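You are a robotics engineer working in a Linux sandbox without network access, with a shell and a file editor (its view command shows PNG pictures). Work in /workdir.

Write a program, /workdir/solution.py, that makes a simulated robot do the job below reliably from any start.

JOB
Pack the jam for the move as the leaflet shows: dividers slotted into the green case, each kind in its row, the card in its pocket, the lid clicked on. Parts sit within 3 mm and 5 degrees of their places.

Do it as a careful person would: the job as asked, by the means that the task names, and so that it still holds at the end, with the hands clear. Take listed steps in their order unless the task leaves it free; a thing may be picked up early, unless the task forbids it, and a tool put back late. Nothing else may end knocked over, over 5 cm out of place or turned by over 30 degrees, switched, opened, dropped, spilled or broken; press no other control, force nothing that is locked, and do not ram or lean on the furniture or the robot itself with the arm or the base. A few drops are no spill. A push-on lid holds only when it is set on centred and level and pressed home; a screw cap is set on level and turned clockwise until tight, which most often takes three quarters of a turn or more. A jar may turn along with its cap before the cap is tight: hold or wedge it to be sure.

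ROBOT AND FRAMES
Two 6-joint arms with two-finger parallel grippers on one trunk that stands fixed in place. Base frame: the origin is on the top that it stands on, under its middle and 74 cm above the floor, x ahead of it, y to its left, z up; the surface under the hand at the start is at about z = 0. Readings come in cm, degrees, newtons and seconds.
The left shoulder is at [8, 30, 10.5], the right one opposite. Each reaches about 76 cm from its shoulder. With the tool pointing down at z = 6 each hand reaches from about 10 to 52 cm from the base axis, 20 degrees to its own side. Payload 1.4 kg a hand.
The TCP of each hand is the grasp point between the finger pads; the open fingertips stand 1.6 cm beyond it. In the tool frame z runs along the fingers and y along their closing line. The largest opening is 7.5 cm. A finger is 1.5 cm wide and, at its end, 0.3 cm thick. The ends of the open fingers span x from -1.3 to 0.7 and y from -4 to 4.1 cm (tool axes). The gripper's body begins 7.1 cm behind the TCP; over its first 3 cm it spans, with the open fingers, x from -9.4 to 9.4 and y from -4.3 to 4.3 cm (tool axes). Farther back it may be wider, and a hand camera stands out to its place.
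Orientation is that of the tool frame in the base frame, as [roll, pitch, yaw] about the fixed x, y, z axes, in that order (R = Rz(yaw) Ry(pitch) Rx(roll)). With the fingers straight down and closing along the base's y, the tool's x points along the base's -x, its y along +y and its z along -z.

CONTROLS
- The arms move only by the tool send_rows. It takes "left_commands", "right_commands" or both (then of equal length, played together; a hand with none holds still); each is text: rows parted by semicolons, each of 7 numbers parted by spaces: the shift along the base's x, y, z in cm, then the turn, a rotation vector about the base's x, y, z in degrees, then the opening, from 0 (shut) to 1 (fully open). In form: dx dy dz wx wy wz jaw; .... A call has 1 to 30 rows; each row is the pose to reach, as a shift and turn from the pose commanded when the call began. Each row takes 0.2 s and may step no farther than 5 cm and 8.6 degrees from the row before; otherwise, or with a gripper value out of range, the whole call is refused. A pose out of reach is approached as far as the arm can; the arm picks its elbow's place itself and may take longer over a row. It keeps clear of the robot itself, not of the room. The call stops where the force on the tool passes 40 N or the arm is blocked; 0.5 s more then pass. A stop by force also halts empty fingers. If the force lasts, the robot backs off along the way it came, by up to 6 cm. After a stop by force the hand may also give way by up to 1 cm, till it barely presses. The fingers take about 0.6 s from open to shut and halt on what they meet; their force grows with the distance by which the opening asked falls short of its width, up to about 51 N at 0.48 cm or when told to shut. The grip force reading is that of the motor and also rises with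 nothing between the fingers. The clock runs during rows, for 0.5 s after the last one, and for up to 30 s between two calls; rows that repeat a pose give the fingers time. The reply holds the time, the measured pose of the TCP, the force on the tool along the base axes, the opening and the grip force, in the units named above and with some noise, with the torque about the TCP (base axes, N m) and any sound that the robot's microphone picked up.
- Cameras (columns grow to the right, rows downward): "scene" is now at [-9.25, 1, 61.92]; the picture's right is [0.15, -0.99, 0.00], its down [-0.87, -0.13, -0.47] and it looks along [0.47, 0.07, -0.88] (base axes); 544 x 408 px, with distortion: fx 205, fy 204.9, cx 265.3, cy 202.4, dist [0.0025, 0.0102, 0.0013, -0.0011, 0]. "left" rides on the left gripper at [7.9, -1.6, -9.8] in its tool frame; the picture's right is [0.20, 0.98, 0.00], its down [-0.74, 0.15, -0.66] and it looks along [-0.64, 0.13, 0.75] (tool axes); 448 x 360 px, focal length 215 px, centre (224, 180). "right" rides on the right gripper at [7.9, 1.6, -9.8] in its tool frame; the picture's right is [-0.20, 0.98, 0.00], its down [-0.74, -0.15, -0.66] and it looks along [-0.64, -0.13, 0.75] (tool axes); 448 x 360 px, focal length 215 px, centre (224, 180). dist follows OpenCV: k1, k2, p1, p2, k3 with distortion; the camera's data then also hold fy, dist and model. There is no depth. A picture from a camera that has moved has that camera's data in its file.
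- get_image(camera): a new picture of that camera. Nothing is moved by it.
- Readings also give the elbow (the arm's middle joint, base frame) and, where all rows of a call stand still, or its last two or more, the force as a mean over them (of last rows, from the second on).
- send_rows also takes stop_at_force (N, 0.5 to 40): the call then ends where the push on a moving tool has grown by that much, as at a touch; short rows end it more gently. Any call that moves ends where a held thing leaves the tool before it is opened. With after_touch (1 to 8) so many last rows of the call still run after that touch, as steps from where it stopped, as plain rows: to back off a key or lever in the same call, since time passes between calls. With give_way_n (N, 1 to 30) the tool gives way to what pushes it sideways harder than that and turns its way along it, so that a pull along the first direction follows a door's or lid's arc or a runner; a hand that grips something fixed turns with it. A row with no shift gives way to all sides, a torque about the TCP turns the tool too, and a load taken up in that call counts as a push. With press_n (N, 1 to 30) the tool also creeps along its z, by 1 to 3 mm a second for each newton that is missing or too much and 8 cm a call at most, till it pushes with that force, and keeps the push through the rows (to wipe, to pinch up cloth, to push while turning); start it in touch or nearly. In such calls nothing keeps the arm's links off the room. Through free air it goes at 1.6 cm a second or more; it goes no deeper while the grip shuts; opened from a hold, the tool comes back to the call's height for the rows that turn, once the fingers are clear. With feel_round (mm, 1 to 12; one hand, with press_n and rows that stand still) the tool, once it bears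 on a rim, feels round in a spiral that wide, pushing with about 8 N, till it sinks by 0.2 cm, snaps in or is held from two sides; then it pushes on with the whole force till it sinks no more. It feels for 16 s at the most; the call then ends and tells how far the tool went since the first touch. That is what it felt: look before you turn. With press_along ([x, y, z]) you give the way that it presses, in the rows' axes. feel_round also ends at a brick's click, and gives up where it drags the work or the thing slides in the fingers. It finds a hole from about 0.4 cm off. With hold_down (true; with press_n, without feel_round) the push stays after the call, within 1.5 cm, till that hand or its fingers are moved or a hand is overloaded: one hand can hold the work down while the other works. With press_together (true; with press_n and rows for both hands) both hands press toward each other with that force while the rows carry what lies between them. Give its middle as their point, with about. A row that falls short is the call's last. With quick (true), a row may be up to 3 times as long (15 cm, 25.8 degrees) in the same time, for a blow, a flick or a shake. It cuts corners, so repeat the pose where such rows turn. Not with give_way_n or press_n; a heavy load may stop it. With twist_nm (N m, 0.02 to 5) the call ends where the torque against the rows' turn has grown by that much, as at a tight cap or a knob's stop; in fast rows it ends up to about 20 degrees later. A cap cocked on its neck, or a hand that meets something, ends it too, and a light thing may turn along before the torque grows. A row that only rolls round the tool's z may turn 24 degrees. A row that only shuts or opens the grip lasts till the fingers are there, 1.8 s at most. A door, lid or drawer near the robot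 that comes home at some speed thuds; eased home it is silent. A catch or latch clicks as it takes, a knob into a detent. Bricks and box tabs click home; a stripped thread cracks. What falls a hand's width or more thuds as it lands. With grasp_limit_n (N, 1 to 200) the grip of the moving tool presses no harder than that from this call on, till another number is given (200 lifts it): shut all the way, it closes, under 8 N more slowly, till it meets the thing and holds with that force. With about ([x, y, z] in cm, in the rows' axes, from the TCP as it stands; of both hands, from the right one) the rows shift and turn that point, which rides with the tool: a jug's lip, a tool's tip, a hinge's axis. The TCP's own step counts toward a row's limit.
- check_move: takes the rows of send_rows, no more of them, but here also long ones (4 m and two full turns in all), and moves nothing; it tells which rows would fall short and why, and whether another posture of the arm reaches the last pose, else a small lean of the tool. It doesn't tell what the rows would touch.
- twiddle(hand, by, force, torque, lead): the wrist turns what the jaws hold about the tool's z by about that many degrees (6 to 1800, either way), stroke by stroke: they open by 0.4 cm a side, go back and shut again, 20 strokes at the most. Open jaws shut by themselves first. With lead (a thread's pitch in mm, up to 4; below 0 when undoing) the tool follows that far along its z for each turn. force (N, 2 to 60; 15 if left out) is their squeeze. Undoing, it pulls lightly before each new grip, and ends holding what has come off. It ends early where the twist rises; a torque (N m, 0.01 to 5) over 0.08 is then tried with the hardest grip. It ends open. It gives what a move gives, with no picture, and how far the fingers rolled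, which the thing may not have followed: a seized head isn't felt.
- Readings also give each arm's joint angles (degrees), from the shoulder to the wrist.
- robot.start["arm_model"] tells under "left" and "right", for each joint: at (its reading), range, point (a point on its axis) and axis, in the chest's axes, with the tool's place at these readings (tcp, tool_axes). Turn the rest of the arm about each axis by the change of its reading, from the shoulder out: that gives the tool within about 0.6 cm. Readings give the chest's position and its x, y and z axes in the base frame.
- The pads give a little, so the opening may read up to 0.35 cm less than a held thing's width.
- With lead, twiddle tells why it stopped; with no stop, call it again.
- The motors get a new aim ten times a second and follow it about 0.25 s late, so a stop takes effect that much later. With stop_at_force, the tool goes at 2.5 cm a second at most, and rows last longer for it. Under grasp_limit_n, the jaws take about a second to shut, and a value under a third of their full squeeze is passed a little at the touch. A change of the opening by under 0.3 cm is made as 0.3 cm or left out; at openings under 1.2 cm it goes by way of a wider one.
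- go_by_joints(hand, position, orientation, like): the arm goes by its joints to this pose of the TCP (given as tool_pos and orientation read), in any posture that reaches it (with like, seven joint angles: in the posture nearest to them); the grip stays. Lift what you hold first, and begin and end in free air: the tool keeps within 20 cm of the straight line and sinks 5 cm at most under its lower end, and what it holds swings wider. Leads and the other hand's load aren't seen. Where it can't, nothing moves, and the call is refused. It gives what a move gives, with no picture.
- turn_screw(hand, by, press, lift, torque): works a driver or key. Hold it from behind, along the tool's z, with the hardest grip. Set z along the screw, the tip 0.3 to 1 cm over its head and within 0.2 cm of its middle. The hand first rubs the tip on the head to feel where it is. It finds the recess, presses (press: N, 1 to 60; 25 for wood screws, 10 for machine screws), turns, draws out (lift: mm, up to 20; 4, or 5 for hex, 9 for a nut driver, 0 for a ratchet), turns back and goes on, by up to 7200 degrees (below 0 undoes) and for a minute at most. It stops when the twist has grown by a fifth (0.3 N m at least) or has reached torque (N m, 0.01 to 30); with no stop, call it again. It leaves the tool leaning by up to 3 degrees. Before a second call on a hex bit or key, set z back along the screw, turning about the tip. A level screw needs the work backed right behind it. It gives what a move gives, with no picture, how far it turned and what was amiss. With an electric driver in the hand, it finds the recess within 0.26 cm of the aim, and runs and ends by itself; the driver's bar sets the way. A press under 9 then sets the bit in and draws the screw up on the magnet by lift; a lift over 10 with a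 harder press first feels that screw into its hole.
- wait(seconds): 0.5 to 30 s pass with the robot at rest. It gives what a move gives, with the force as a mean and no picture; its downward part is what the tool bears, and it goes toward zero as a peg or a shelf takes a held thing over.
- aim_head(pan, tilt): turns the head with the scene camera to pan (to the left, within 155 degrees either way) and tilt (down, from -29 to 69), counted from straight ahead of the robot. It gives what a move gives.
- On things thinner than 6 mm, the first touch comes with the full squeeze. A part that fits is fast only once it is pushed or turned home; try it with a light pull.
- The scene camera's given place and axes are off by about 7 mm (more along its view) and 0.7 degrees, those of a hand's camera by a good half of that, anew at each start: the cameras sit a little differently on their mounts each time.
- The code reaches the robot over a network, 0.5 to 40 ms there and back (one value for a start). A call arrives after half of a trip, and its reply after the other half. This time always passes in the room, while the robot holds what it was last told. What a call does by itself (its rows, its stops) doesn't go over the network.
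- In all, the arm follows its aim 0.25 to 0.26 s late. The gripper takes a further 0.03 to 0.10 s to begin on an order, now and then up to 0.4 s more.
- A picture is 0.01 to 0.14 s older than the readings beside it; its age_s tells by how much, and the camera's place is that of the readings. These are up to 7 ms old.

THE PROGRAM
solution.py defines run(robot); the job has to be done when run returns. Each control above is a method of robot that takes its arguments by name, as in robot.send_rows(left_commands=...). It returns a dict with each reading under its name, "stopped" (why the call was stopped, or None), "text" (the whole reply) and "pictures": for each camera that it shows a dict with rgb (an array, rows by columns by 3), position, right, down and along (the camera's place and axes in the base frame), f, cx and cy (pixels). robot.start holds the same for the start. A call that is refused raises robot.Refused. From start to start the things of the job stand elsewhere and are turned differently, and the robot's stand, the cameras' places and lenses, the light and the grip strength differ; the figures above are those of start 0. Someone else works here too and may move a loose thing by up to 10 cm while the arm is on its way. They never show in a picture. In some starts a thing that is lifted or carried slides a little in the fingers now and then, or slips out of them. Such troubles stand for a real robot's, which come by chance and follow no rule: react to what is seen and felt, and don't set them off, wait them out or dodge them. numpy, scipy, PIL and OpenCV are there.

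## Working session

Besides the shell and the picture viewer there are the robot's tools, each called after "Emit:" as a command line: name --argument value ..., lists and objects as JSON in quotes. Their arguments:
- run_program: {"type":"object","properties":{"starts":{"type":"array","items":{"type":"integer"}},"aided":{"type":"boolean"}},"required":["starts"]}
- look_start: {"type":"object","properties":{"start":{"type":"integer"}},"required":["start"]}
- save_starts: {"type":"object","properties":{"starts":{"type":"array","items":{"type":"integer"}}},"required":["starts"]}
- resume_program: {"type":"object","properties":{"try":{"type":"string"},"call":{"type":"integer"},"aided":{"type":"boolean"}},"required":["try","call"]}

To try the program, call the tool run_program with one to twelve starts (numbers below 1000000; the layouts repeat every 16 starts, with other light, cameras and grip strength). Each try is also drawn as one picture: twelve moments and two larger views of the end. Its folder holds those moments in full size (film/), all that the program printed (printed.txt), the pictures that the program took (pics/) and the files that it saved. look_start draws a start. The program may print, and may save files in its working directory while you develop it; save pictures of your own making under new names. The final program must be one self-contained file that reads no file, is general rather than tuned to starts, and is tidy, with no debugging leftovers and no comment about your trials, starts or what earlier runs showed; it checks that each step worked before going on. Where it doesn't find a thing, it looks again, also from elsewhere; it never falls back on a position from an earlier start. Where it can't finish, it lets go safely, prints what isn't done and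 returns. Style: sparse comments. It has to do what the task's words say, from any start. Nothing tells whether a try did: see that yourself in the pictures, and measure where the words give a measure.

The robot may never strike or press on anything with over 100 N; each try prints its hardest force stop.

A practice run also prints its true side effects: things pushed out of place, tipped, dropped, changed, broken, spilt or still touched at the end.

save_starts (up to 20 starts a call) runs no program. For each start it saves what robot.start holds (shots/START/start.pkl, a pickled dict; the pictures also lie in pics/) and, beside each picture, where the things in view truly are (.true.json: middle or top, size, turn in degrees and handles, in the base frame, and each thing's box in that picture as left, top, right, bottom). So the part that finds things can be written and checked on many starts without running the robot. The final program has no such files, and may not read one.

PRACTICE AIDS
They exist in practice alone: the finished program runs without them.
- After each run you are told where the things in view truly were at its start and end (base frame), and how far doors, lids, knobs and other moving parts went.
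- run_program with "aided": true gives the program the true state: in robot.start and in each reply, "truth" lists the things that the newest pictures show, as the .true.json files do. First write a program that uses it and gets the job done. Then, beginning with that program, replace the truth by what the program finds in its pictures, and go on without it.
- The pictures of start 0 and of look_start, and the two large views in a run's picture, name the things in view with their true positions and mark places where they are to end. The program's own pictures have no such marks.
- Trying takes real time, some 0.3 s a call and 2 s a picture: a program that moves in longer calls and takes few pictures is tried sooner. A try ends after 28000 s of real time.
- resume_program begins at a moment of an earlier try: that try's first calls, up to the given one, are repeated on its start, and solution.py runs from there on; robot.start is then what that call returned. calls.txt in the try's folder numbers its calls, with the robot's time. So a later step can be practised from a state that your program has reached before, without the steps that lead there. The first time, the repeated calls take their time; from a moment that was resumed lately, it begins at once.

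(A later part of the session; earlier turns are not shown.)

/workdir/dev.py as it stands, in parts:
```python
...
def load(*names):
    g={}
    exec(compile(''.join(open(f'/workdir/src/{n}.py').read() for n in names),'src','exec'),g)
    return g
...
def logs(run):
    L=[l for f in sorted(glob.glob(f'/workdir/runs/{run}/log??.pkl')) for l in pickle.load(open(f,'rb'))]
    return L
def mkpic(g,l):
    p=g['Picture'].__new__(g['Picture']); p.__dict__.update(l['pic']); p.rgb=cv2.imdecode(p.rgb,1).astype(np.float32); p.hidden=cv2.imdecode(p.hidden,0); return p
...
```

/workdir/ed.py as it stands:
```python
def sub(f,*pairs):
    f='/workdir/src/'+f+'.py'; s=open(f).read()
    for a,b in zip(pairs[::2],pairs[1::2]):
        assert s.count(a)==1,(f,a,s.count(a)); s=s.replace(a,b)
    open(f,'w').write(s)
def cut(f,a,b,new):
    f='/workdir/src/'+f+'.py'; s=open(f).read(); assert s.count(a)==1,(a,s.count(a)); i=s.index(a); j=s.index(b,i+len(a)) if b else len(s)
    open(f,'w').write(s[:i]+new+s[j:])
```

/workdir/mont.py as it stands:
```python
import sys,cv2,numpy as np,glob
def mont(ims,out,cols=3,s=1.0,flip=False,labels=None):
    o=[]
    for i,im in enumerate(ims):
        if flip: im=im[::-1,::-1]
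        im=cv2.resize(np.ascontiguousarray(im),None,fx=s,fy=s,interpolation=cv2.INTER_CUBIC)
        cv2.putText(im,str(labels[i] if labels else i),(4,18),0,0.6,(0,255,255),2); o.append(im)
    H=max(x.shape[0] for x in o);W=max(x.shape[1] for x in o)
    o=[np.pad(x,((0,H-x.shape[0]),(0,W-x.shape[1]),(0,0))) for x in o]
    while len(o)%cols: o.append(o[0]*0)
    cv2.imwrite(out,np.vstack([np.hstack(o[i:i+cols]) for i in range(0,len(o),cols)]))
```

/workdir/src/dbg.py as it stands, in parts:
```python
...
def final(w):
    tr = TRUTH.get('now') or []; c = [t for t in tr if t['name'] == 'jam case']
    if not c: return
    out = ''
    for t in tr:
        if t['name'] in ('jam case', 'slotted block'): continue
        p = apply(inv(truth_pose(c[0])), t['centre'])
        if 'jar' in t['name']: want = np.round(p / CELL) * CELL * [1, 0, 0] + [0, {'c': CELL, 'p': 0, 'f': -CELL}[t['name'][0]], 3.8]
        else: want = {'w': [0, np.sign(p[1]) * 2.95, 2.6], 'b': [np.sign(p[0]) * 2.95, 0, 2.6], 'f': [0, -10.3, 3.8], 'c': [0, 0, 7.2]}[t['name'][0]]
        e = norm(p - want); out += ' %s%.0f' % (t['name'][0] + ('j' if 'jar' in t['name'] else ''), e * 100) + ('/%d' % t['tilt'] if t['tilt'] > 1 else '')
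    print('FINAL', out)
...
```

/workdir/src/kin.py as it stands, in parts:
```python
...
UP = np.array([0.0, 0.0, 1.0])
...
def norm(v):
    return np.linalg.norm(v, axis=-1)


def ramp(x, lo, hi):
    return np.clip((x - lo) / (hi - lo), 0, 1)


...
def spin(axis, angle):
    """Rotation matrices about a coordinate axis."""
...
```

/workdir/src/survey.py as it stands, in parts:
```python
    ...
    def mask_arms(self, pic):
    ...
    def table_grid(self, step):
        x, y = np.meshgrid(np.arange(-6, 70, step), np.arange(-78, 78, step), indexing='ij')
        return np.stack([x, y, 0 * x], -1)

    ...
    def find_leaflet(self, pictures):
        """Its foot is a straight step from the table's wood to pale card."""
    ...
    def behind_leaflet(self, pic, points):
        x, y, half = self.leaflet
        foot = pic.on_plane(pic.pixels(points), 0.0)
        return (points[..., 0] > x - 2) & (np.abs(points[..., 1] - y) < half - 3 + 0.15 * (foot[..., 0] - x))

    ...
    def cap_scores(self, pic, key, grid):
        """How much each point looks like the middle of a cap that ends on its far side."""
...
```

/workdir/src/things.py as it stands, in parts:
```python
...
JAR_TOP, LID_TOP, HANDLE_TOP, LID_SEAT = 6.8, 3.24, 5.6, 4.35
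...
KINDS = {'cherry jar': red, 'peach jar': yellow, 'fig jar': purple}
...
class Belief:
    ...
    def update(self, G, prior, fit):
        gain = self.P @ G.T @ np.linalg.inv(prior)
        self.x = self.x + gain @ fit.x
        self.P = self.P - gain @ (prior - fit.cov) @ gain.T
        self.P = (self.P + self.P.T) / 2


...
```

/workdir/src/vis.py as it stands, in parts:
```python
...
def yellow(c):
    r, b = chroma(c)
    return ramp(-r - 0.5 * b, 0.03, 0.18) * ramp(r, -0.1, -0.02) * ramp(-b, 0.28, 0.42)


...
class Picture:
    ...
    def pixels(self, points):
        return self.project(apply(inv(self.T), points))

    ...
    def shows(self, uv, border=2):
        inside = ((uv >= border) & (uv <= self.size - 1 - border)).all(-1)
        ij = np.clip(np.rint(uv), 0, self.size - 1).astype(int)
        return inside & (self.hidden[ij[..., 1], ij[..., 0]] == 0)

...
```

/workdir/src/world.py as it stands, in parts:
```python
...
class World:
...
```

```bash
cd /workdir; for s in 2 9; do echo == $s; grep -n "TROUBLE\|DROP\|drop from\|STOP\|DONE\|MISFIT\|RELAY" runs/017_start$s/debug.txt | cut -c1-150 | tail -24; done; grep "SURVEY" runs/017_start2/debug.txt | head -2; grep -B3 "TROUBLE" runs/017_start2/debug.txt | cut -c1-130
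```

```text
== 2
44: DONE white divider [ 0.   -0.02  0.01 -0.4   0.   -0.  ] 0.65  | true [0.11 2.97 2.6 ] err [0.11 0.02 0.  ] yaw 0.0 tilt 0.0/0.0
73: DONE white divider [-0.   -0.03  0.01 -0.64 -0.04 -0.11] 0.76  | true [ 0.07 -2.98  2.6 ] err [ 0.07 -0.03  0.  ] yaw 0.0 tilt 0.0/0.0
102: DONE blue divider [ 0.   -0.02 -0.02 -0.7  -0.02  0.15] 0.82  | true [2.92 0.06 2.6 ] err [-0.03  0.06  0.  ] yaw 1.0 tilt 0.0/0.0
131: DONE blue divider [-0.    0.01 -0.01  0.33  0.03  0.16] 0.74  | true [-2.95 -0.02  2.6 ] err [ 0.   -0.02  0.  ] yaw 1.0 tilt 0.0/0.0
160: DONE card [-0.01 -0.   -0.13 -0.18  0.15  0.24] 0.86  | true [  0.03 -10.25   3.8 ] err [0.03 0.02 0.  ] yaw 1.0 tilt 0.0/0.0
189: MISFIT cherry jar [-0.38 -0.01 -0.    0.   -0.01  0.  ] 0.47  | true [-5.65  6.04  4.1 ] err [ 0.31  0.14 -0.43] yaw 0.0 tilt 8.0/0.4
193: MISFIT cherry jar [-0.3  -0.01 -0.    0.   -0.    0.  ] 0.44  | true [-5.55  6.02  4.1 ] err [ 0.36  0.12 -0.44] yaw 0.0 tilt 8.0/0.5
197: MISFIT cherry jar [-0.28 -0.01 -0.    0.01 -0.01  0.  ] 0.45  | true [-5.65  6.04  4.1 ] err [ 0.27  0.15 -0.45] yaw 0.0 tilt 9.0/0.9
201: MISFIT cherry jar [-0.3  -0.04 -0.    0.   -0.    0.  ] 0.41  | true [-5.65  6.04  4.1 ] err [ 0.28  0.17 -0.42] yaw 0.0 tilt 8.0/0.9
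204: DONE cherry jar [-0.14 -0.05 -0.   -0.01  0.01 -0.  ] 0.85  | true [-6.11  5.84  3.8 ] err [-0.21 -0.06  0.  ] yaw 0.0 tilt 0.0/0.0
235: MISFIT cherry jar [-0.46 -0.13 -0.   -0.   -0.01 -0.  ] 0.36  | true [0.27 5.91 4.1 ] err [ 0.38  0.09 -0.36] yaw 0.0 tilt 9.0/0.5
238: DONE cherry jar [-0.18 -0.12 -0.    0.    0.01  0.  ] 0.86  | true [-0.26  5.82  3.8 ] err [-0.26 -0.08  0.  ] yaw 0.0 tilt 0.0/0.0
268: MISFIT cherry jar [ 0.13 -0.08 -0.   -0.02 -0.    0.  ] 0.95  | true [5.58 5.81 3.9 ] err [-0.23 -0.    0.01] yaw 0.0 tilt 2.0/0.2
272: MISFIT cherry jar [-0.   -0.05 -0.   -0.02 -0.01  0.  ] 0.97  | true [5.49 5.83 3.9 ] err [-0.18 -0.01  0.  ] yaw 0.0 tilt 2.0/0.2
275: DONE cherry jar [-0.41 -0.26 -0.    0.01  0.03  0.  ] 0.91  | true [5.46 5.73 3.8 ] err [-0.44 -0.17  0.  ] yaw 0.0 tilt 0.0/0.0
305: MISFIT cherry jar [-0.06 -0.05 -0.    0.   -0.01 -0.  ] 0.91  | true [5.82 5.96 3.8 ] err [-0.03  0.11  0.01] yaw 0.0 tilt 0.0/0.1
308: DONE cherry jar [-0.07 -0.   -0.   -0.    0.02 -0.  ] 0.91  | true [5.82 5.96 3.8 ] err [-0.08  0.06  0.  ] yaw 0.0 tilt 0.0/0.0
337: MISFIT peach jar [-0.16 -0.26 -0.    0.01 -0.    0.  ] 0.34  | true [-5.55  0.27  4.  ] err [ 0.72  0.56 -0.87] yaw 0.0 tilt 6.0/0.6
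340: DONE peach jar [-0.06  0.02  0.   -0.01 -0.   -0.  ] 0.96  | true [-5.93 -0.05  3.8 ] err [-0.03 -0.05  0.  ] yaw 0.0 tilt 0.0/0.0
345:TROUBLE the peach jar is not where it was
353:TROUBLE the peach jar is not where it was
361:TROUBLE the peach jar is not where it was
== 9
73: DONE white divider [-0.   -0.03 -0.   -0.29 -0.01 -0.14] 0.97  | true [-0.04 -2.9   2.6 ] err [-0.04  0.05  0.  ] yaw 0.0 tilt 0.0/0.0
102: DONE blue divider [-0.    0.02 -0.03 -0.4  -0.11  0.06] 1.00  | true [2.91 0.05 2.6 ] err [-0.04  0.05  0.  ] yaw 0.0 tilt 0.0/0.0
131: DONE blue divider [ 0.    0.02 -0.03 -0.47 -0.08  0.01] 0.98  | true [-2.99 -0.05  2.6 ] err [-0.04 -0.05  0.  ] yaw 0.0 tilt 0.0/0.0
216: DONE card [-0.04  0.03 -0.   -0.14 -0.44  0.25] 0.80  | true [  0.13 -10.2    3.8 ] err [0.13 0.07 0.  ] yaw 0.0 tilt 0.0/0.0
247: MISFIT cherry jar [-0.09 -0.03  0.   -0.01 -0.    0.  ] 0.87  | true [5.91 5.8  3.8 ] err [ 0.08 -0.06 -0.  ] yaw 0.0 tilt 1.0/0.2
250: DONE cherry jar [-0.16 -0.14 -0.    0.   -0.   -0.  ] 0.97  | true [5.81 5.8  3.8 ] err [-0.09 -0.1   0.  ] yaw 0.0 tilt 0.0/0.0
280: MISFIT cherry jar [ 0.02  0.02 -0.   -0.01  0.    0.  ] 0.46  | true [-0.28  6.01  4.  ] err [-0.59  0.27 -0.61] yaw 0.0 tilt 7.0/0.1
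283: DONE cherry jar [-0.04 -0.19 -0.   -0.   -0.01 -0.  ] 0.90  | true [0.01 5.8  3.8 ] err [ 0.01 -0.1   0.  ] yaw 0.0 tilt 0.0/0.0
362:TROUBLE the cherry jar does not go in
434: MISFIT cherry jar [-0.85  0.28  0.   -0.01 -0.01  0.  ] 0.35  | true [-5.59  5.9   4.7 ] err [-0.04  0.06 -0.03] yaw 0.0 tilt 16.0/0.2
437: DONE cherry jar [-0.29  0.35  0.   -0.02  0.    0.  ] 0.93  | true [-6.18  6.21  3.8 ] err [-0.28  0.31  0.  ] yaw 0.0 tilt 0.0/0.0
466: MISFIT cherry jar [ 0.02  0.19 -0.   -0.01  0.01  0.  ] 0.55  | true [-6.08  6.21  4.  ] err [-0.57  0.27 -0.53] yaw 0.0 tilt 7.0/0.5
470: MISFIT cherry jar [-0.01  0.09 -0.   -0.01  0.    0.  ] 0.55  | true [-6.08  6.11  4.  ] err [-0.52  0.27 -0.53] yaw 0.0 tilt 6.0/0.4
473: DONE cherry jar [ 0.21  0.15 -0.   -0.01 -0.01  0.  ] 0.92  | true [-5.69  6.    3.8 ] err [0.21 0.1  0.  ] yaw 0.0 tilt 0.0/0.0
502: MISFIT cherry jar [-0.07  0.12  0.    0.   -0.   -0.  ] 0.35  | true [-6.18  6.11  3.9 ] err [-0.6   0.21 -0.46] yaw 0.0 tilt 4.0/0.2
505: DONE cherry jar [-0.    0.09 -0.   -0.01 -0.    0.  ] 0.94  | true [-5.89  6.    3.8 ] err [0.01 0.1  0.  ] yaw 0.0 tilt 0.0/0.0
534: MISFIT peach jar [ 0.04 -0.03 -0.   -0.02  0.    0.  ] 0.95  | true [ 5.91 -0.    3.8 ] err [-0.02  0.01  0.02] yaw 0.0 tilt 0.0/0.1
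537: DONE peach jar [ 0.02 -0.04 -0.   -0.02 -0.    0.  ] 0.98  | true [ 5.91 -0.    3.8 ] err [ 0.01 -0.    0.  ] yaw 0.0 tilt 0.0/0.0
566: MISFIT peach jar [ 0.23 -0.07 -0.   -0.01 -0.01 -0.  ] 0.84  | true [-5.69 -0.1   3.8 ] err [-0.03 -0.04 -0.  ] yaw 0.0 tilt 1.0/0.4
570: MISFIT peach jar [ 0.02 -0.05 -0.   -0.01 -0.01 -0.  ] 0.87  | true [-5.89 -0.2   3.8 ] err [-0.03 -0.14 -0.01] yaw 0.0 tilt 1.0/0.4
573: DONE peach jar [ 0.05 -0.12 -0.   -0.    0.   -0.  ] 0.93  | true [-5.89 -0.2   3.8 ] err [ 0.01 -0.2   0.  ] yaw 0.0 tilt 0.0/0.0
574:TROUBLE the peach jar is not found
578:TROUBLE the peach jar is not found
582:TROUBLE the peach jar is not found
SURVEY [0.57 0.71] [  7.  -8. -73. -71.]  0.7/-0 1.1/0 1.0/-1 0.8/1.00 0.4/1.00 0.6/1.00 1.4/1.00 0.1/0.91 -- 0.5/1.00 0.7/1.00 0.5/1.00
SURVEY [0.   0.71] [  7.  -8. -73. -71.]  0.7/-1 0.6/-1 0.7/-1 0.7/1.00 0.7/1.00 0.8/1.00 0.6/0.99 0.7/0.91 -- 0.5/1.00 0.3/1.00 0.5/1.00
PLAN 4.8 left peach jar (np.int64(21), np.int64(10)) t=429/588
  367 see peach jar [ 0.07 -0.    0.04  0.03 -0.25 -0.04] [-2.09  0.58 -0.01] 0.22/25
  367 see peach jar [ 0.03 -0.    0.03  0.04 -0.14 -0.02] [-2.19  0.61 -0.1 ] 0.21/24
TROUBLE the peach jar is not where it was
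--
PLAN 4.1 left peach jar (np.int64(21), np.int64(10)) t=472/636
  391 see peach jar [ 0.04 -0.03 -0.    0.   -0.1  -0.07] [-1.48  0.71 -0.01] 0.20/24
  391 see peach jar [ 0.02 -0.01  0.    0.05 -0.07 -0.03] [-1.61  0.8  -0.07] 0.18/21
TROUBLE the peach jar is not where it was
--
PLAN 4.8 left peach jar (np.int64(21), np.int64(10)) t=511/676
  415 see peach jar [ 0.06 -0.02  0.01  0.02 -0.17 -0.07] [-2.02  0.73 -0.01] 0.17/19
  415 see peach jar [ 0.03 -0.01 -0.01  0.05 -0.06 -0.04] [-2.12  0.78 -0.06] 0.20/23
TROUBLE the peach jar is not where it was
```

View /workdir/runs/017_start9/film.png

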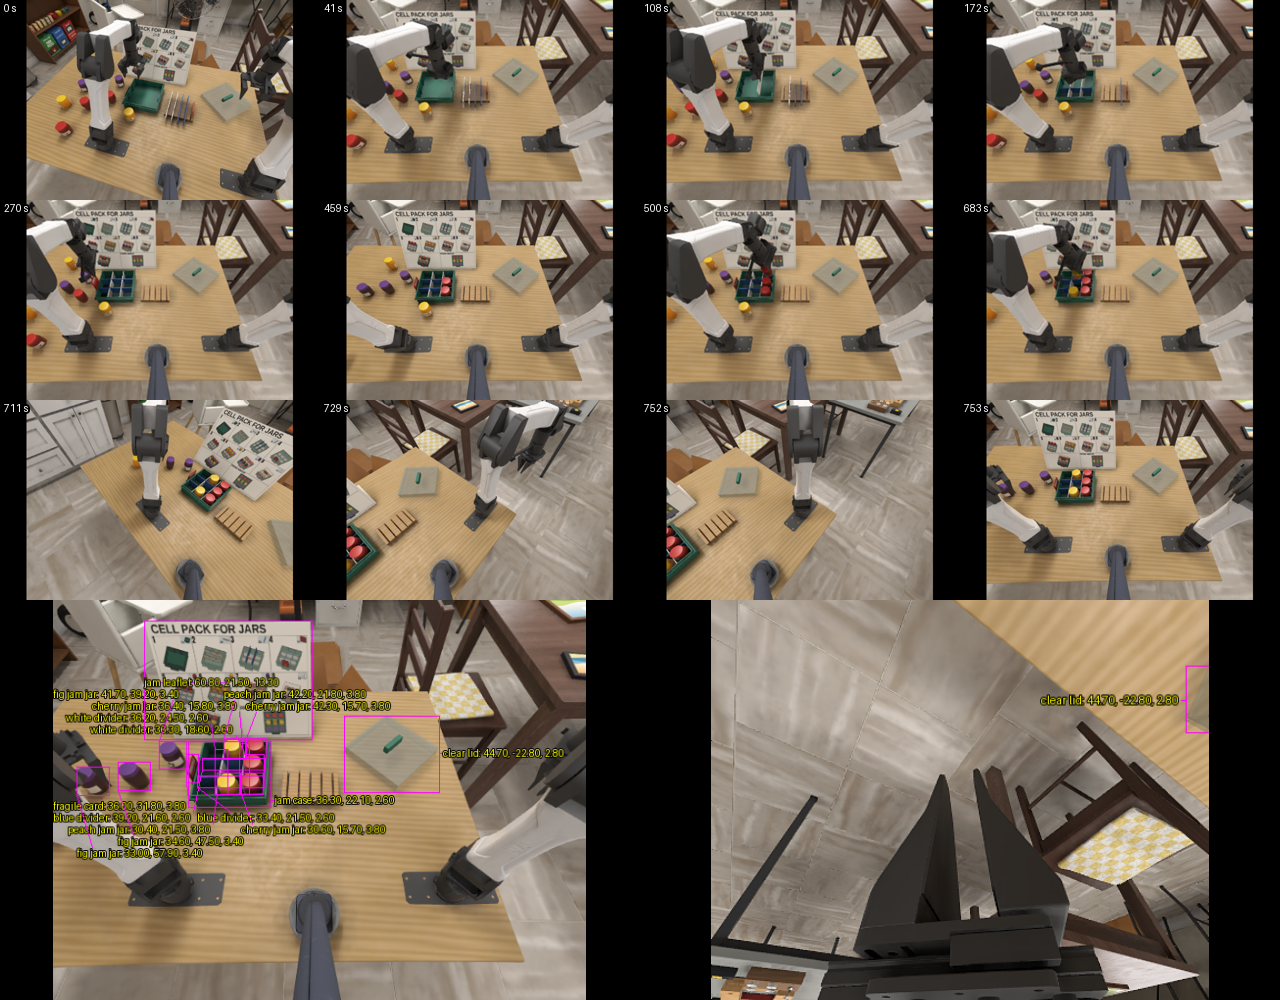

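```bash
cd /workdir && sed -n 168,186p runs/017_start2/debug.txt | grep -v "see case\|settle" | cut -c1-150; echo; sed -n 290,312p runs/017_start9/debug.txt | grep -v "see case\|settle" | cut -c1-150;  echo; sed -n 136,160p runs/017_start9/debug.txt | grep -v "see case\|settle" | cut -c1-150
```

```text
  204 refit cherry jar [ 0.02 -0.    0.11  0.03 -0.18  0.  ] 0.85/69 z 7.94 | true [-17.04   9.6   11.4 ] err [-0.33 -0.03  0.06] yaw 0.0 tilt 0.0/0.5
  204 refit cherry jar [ 0.03 -0.01  0.08  0.   -1.13 -0.  ] 0.89/72 z 7.94 | true [-17.04   9.6   11.4 ] err [-0.33 -0.03  0.06] yaw 0.0 tilt 0.0/0.5
 PUT 204 width 4.4
  206 refit cherry jar [-0.02 -0.01  0.02  0.    0.05 -0.  ] 0.78/62 z 7.95 | true [-6.11  5.84 11.3 ] err [-0.07  0.05 -0.05] yaw 0.0 tilt 0.0/0.3
  206 refit cherry jar [-1.43  0.02  0.87  0.   -3.89 -0.  ] 0.46/39 z 7.95 | true [-6.11  5.84 11.3 ] err [-0.07  0.05 -0.05] yaw 0.0 tilt 0.0/0.3
  208 refit cherry jar [-0.02 -0.01  0.02  0.01  0.1   0.  ] 0.77/63 z 5.63 | true [-6.09  5.94  9.  ] err [-0.05 -0.03 -0.03] yaw 0.0 tilt 0.0/0.2
  208 refit cherry jar [-0.15  0.01  0.19  0.01  2.62 -0.  ] 0.89/72 z 5.63 | true [-6.09  5.94  9.  ] err [-0.05 -0.03 -0.03] yaw 0.0 tilt 0.0/0.2
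  211 refit cherry jar [-0.02 -0.    0.03  0.01  0.09  0.  ] 0.79/64 z 5.71 | true [-5.99  5.91  9.1 ] err [-0.03  0.03 -0.01] yaw 0.0 tilt 0.0/0.2
  211 refit cherry jar [-0.18  0.01  0.22  0.01  2.74  0.  ] 0.88/71 z 5.71 | true [-5.99  5.91  9.1 ] err [-0.03  0.03 -0.01] yaw 0.0 tilt 0.0/0.2
  214 refit cherry jar [-0.04 -0.01  0.04 -0.   -0.17 -0.  ] 0.94/74 z 0.79 | true [-5.89  5.89  4.2 ] err [-0.05 -0.05  0.01] yaw 0.0 tilt 0.0/0.1
  214 refit cherry jar [-0.95  0.03  0.41  0.01 -8.46  0.  ] 0.71/54 z 0.79 | true [-5.89  5.89  4.2 ] err [-0.05 -0.05  0.01] yaw 0.0 tilt 0.0/0.1

  314 refit cherry jar [-0.14 -0.01  0.15  0.03 -0.5   0.  ] 0.96/76 z 7.88 | true [ 29.19 -29.91  11.2 ] err [ 0.14  0.26 -0.08] yaw 0.0 tilt 0.0/0.3
  314 refit cherry jar [ 0.57  0.01  0.15  0.   11.32 -0.  ] 0.54/43 z 7.88 | true [ 29.19 -29.91  11.2 ] err [ 0.14  0.26 -0.08] yaw 0.0 tilt 0.0/0.3
 PUT 314 width 4.37
  317 refit cherry jar [ 0.15  0.01 -0.03 -0.    0.28  0.  ] 0.47/38 z 7.73 | true [-5.69  5.8  11.2 ] err [ 0.16 -0.09  0.07] yaw 0.0 tilt 12.0/0.5
  317 refit cherry jar [-0.07  0.01  0.12  0.    2.69  0.  ] 0.53/42 z 7.73 | true [-5.69  5.8  11.2 ] err [ 0.16 -0.09  0.07] yaw 0.0 tilt 12.0/0.5
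  319 refit cherry jar [ 0.23 -0.01 -0.05  0.    0.3   0.  ] 0.50/40 z 5.67 | true [-5.69  5.8   9.1 ] err [ 0.19 -0.09  0.03] yaw 0.0 tilt 12.0/0.5
  319 refit cherry jar [-0.11  0.01  0.16  0.01  3.6  -0.  ] 0.59/46 z 5.67 | true [-5.69  5.8   9.1 ] err [ 0.19 -0.09  0.03] yaw 0.0 tilt 12.0/0.5
  322 refit cherry jar [ 0.19 -0.   -0.01  0.01  0.19  0.  ] 0.44/35 z 5.70 | true [-5.79  5.7   9.1 ] err [ 0.13 -0.12 -0.  ] yaw 0.0 tilt 12.0/0.1
  322 refit cherry jar [-0.07  0.01  0.15  0.01  3.35 -0.  ] 0.63/50 z 5.70 | true [-5.79  5.7   9.1 ] err [ 0.13 -0.12 -0.  ] yaw 0.0 tilt 12.0/0.1
  326 refit cherry jar [ 0.01  0.    0.01 -0.   -0.03 -0.  ] 0.54/42 z 5.93 | true [-5.99  5.91  9.2 ] err [-0.14  0.02 -0.13] yaw 0.0 tilt 16.0/0.2
  326 refit cherry jar [ 0.06  0.   -0.02  0.01 -0.68  0.  ] 0.59/46 z 5.93 | true [-5.99  5.91  9.2 ] err [-0.14  0.02 -0.13] yaw 0.0 tilt 16.0/0.2
  327 refit cherry jar [-0.02  0.    0.01 -0.01 -0.1  -0.  ] 0.56/44 z 5.93 | true [-5.99  5.91  9.2 ] err [-0.14  0.03 -0.13] yaw 0.0 tilt 16.0/0.3
  327 refit cherry jar [ 0.03  0.   -0.01  0.   -0.99  0.  ] 0.54/43 z 5.93 | true [-5.99  5.91  9.2 ] err [-0.14  0.03 -0.13] yaw 0.0 tilt 16.0/0.3

  176 see rack [-0.01 -0.01  0.02 -0.03 -0.03 -0.02] [0.   0.01 0.  ] 0.72/47
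  179 refit card [ 0.04  0.01  0.01  0.   -0.01  0.03] 0.79/49 z 8.00 | true [ 4.88 26.62 11.4 ] err [ 0.12 -0.07  0.  ] yaw 0.2 tilt 3.0/3.2
  179 refit card [ 0.03  0.    0.01  0.01 -0.03  0.03] 0.79/49 z 8.00 | true [ 4.88 26.62 11.4 ] err [ 0.12 -0.07  0.  ] yaw 0.2 tilt 3.0/3.2
 PUT 179 width 0.2
  181 refit card [ 0.03  0.01 -0.01  0.07  0.04  0.02] 0.84/52 z 7.94 | true [  0.03 -10.3   11.4 ] err [0.12 0.   0.06] yaw -0.5 tilt 1.0/0.3
  181 refit card [ 0.05  0.01 -0.06  0.05  0.39  0.01] 0.85/53 z 7.94 | true [  0.03 -10.3   11.4 ] err [0.12 0.   0.06] yaw -0.5 tilt 1.0/0.3
  184 refit card [ 0.04  0.01 -0.    0.03 -0.08  0.03] 0.70/43 z 3.56 | true [  0.13 -10.4    7.  ] err [0.14 0.02 0.04] yaw 0.0 tilt 1.0/0.0
  184 refit card [ 0.04  0.01  0.02  0.05 -0.66  0.02] 0.68/42 z 3.56 | true [  0.13 -10.4    7.  ] err [0.14 0.02 0.04] yaw 0.0 tilt 1.0/0.0
  187 refit card [ 0.03  0.01 -0.    0.04 -0.02  0.03] 0.68/42 z 3.76 | true [  0.13 -10.4    7.2 ] err [ 0.13 -0.02  0.04] yaw -0.0 tilt 0.0/0.1
  187 refit card [ 0.04  0.01 -0.01  0.05 -0.28  0.01] 0.73/45 z 3.76 | true [  0.13 -10.4    7.2 ] err [ 0.13 -0.02  0.04] yaw -0.0 tilt 0.0/0.1
  190 refit card [ 0.04  0.01 -0.    0.04 -0.06  0.03] 0.79/48 z 4.02 | true [  0.13 -10.3    7.5 ] err [0.17 0.04 0.08] yaw -0.1 tilt 0.0/0.6
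  190 refit card [ 0.05  0.02  0.01  0.06 -0.66  0.01] 0.77/48 z 4.02 | true [  0.13 -10.3    7.5 ] err [0.17 0.04 0.08] yaw -0.1 tilt 0.0/0.6
  193 refit card [ 0.05  0.01 -0.01  0.07 -0.05  0.02] 0.85/52 z 3.72 | true [  0.23 -10.31   7.2 ] err [0.22 0.04 0.08] yaw -0.0 tilt 1.0/0.2
  193 refit card [ 0.06  0.02 -0.    0.07 -0.49  0.01] 0.82/51 z 3.72 | true [  0.23 -10.31   7.2 ] err [0.22 0.04 0.08] yaw -0.0 tilt 1.0/0.2
```

```bash
cd /workdir && cat > crop.py <<'E'
# crop.py run x,y,z key tag S n...  : crops round a point with the key image
from dev import *
g=load('kin','vis','things','arm','world','survey','job','dbg'); globals().update(g)
ims=[];lab=[]
for a in sys.argv[1:]:
    r,P,key,S,ns=a.split(':'); P=np.array(eval(P),float); S=int(S); L=logs(r)
    for l in ([l for l in L if l['tag']=='scene'][:int(ns[1:])] if ns[0]=='s' else [min(L,key=lambda l:abs(l['n']-int(n))) for n in ns.split(',')]):
        p=mkpic(g,l); u,v=p.pixels(P).astype(int)
        if not(0<u<p.size[0] and 0<v<p.size[1]): continue
        cut=lambda im:np.pad(im,((199,199),(199,199))+((0,0),)*(im.ndim-2),mode='edge')[v+199-S:v+199+S,u+199-S:u+199+S]
        c=cut(p.rgb); k=np.dstack([g[key](c)*255]*3); k[...,2]=np.maximum(k[...,2],cut(p.hidden)*90)
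        ims.append(np.vstack([cv2.resize(x.astype(np.uint8),(170,170),interpolation=cv2.INTER_CUBIC) for x in (c[:,:,::-1],k)])); lab.append(l['n']); print(l['n'],c[S,S].astype(int),end=' ')
mont(ims,'v/a.png',9,1,labels=lab)
E
python crop.py 017_start2:18.1,0.9,6.8:yellow:22:s6 017_start9:52.2,51.1,6.8:yellow:22:s12 017_start2:59.4,9.5,6.8:yellow:90:367,391
```

```text
14 [255 234 167] 16 [255 237 166] 18 [255 231 163] 54 [255 232 165] 56 [255 239 168] 58 [254 232 163] 14 [22 20 18] 18 [58 55 49] 55 [255 219  73] 59 [248 204  54] 367 [255 215  56] 371 [251 210  54] 377 [255 212  55] 381 [246 202  49] 367 [215 184 103] 391 [231 200 118] 
```

View /workdir/v/a.png

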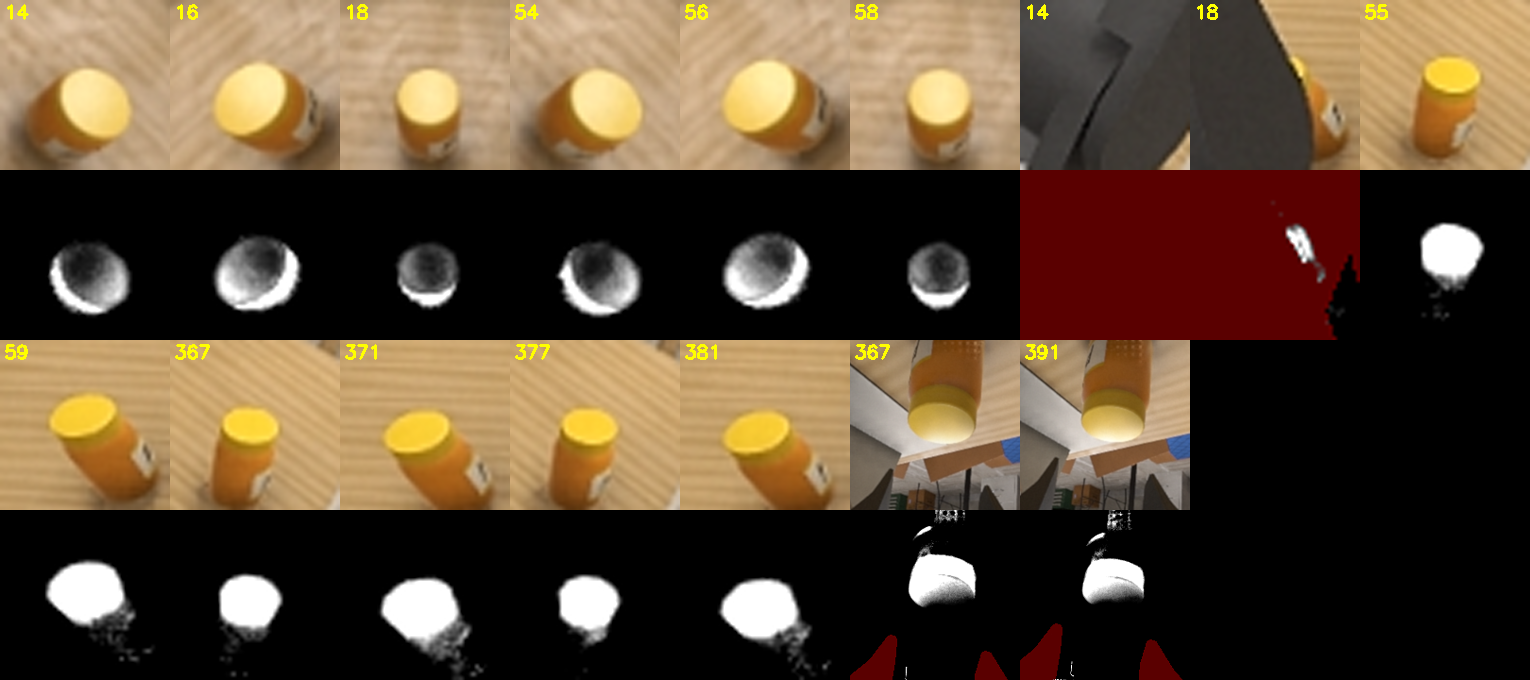

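```bash
cd /workdir && python - <<'E'
from ed import *
sub('vis','''    return ramp(-r - 0.5 * b, 0.03, 0.18) * ramp(r, -0.1, -0.02) * ramp(-b, 0.28, 0.42)
''','''    glare = ramp(c @ [-1, 2, -1], 22, 40) * ramp(c[..., 0], 225, 248)
    return np.maximum(ramp(-r - 0.5 * b, 0.03, 0.18) * ramp(r, -0.1, -0.02) * ramp(-b, 0.28, 0.42), glare)
''')
sub('dbg',"if t['name'] in ('jam case', 'slotted block'): continue","if t['name'] in ('jam case', 'slotted block', 'jam leaflet'): continue")
E
cat > t16.py <<'E'
# cap scores: true jars vs false peaks, over start shots
from dev import *
globals().update(load('kin','vis','things','arm','world','survey','job','dbg'))
T=[];F=[]
for i in range(56):
    class Rb: start=pickle.load(open(f'shots/{i}/start.pkl','rb'))
    tr=list({(t['name'],tuple(t['centre'])):t for c in('scene','left','right') for t in json.load(open(f'shots/{i}/pics/000_{c}.true.json'))['things']}.values())
    w=World(Rb()); pic=Picture(Rb.start['pictures']['scene']); w.mask_arms(pic); w.find_leaflet([pic])
    grid=w.table_grid(0.4)+UP*JAR_TOP; ok=~w.behind_leaflet(pic,grid)
    for name,key in KINDS.items():
        s=w.cap_scores(pic,key,grid)*ok; free=np.ones(s.shape,bool)
        for t in tr:
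            if name.split()[0] in t['name']:
                d=norm(grid[...,:2]-t['centre'][:2]); free&=d>6.5
                ring=pic.pixels(np.r_[t['centre'][:2],6.8]+spin(2,np.arange(0,360,30))[:,:,0]*4.5)
                if pic.shows(ring).all(): T.append((s[d<2.5].max(),i,name,t['centre'][:2]))
        k=(s*free).argmax(); F.append(((s*free).max(),i,name,grid.reshape(-1,3)[k][:2]))
print(len(T)); [print('%.2f'%t[0],*t[1:]) for t in sorted(T,key=lambda t:t[0])[:6]]; print(); [print('%.2f'%t[0],*t[1:]) for t in sorted(F,key=lambda t:-t[0])[:12]]
E
python t16.py; python crop.py 017_start2:18.1,0.9,6.8:yellow:22:s3 017_start9:19.8,61.2,6.8:yellow:32:s12 017_start2:59.4,9.5,6.8:yellow:90:367,391 015_start2:59.4,9.5,6.8:yellow:90:292
```

```text
310
0.00 11 peach jar [60.4, 21.9]
0.00 27 peach jar [60.4, 21.9]
0.00 27 fig jar [46.5, 18.2]
0.00 33 fig jar [58.1, 12.4]
0.00 43 peach jar [60.4, 21.9]
0.00 43 fig jar [46.5, 18.2]

0.77 27 cherry jar [ 28.8 -33.6]
0.77 43 cherry jar [ 28.4 -32.4]
0.77 11 cherry jar [ 29.6 -33.2]
0.77 14 cherry jar [ 36.8 -20.8]
0.74 45 cherry jar [ 34.8 -28.4]
0.72 46 cherry jar [ 35.6 -18. ]
0.72 30 cherry jar [ 36.8 -17.2]
0.71 52 peach jar [ 45.6 -72.4]
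0.70 46 peach jar [ 60.8 -25.6]
0.68 10 cherry jar [36.8 24.8]
0.64 42 peach jar [ 19.6 -52.4]
0.64 26 cherry jar [36.8 24.8]
14 [255 234 167] 16 [255 237 166] 18 [255 231 163] 14 [252 207  51] 55 [68 65 62] 367 [54 52 50] 377 [244 204  81] 367 [215 184 103] 391 [231 200 118] 292 [255 236 175] 
```

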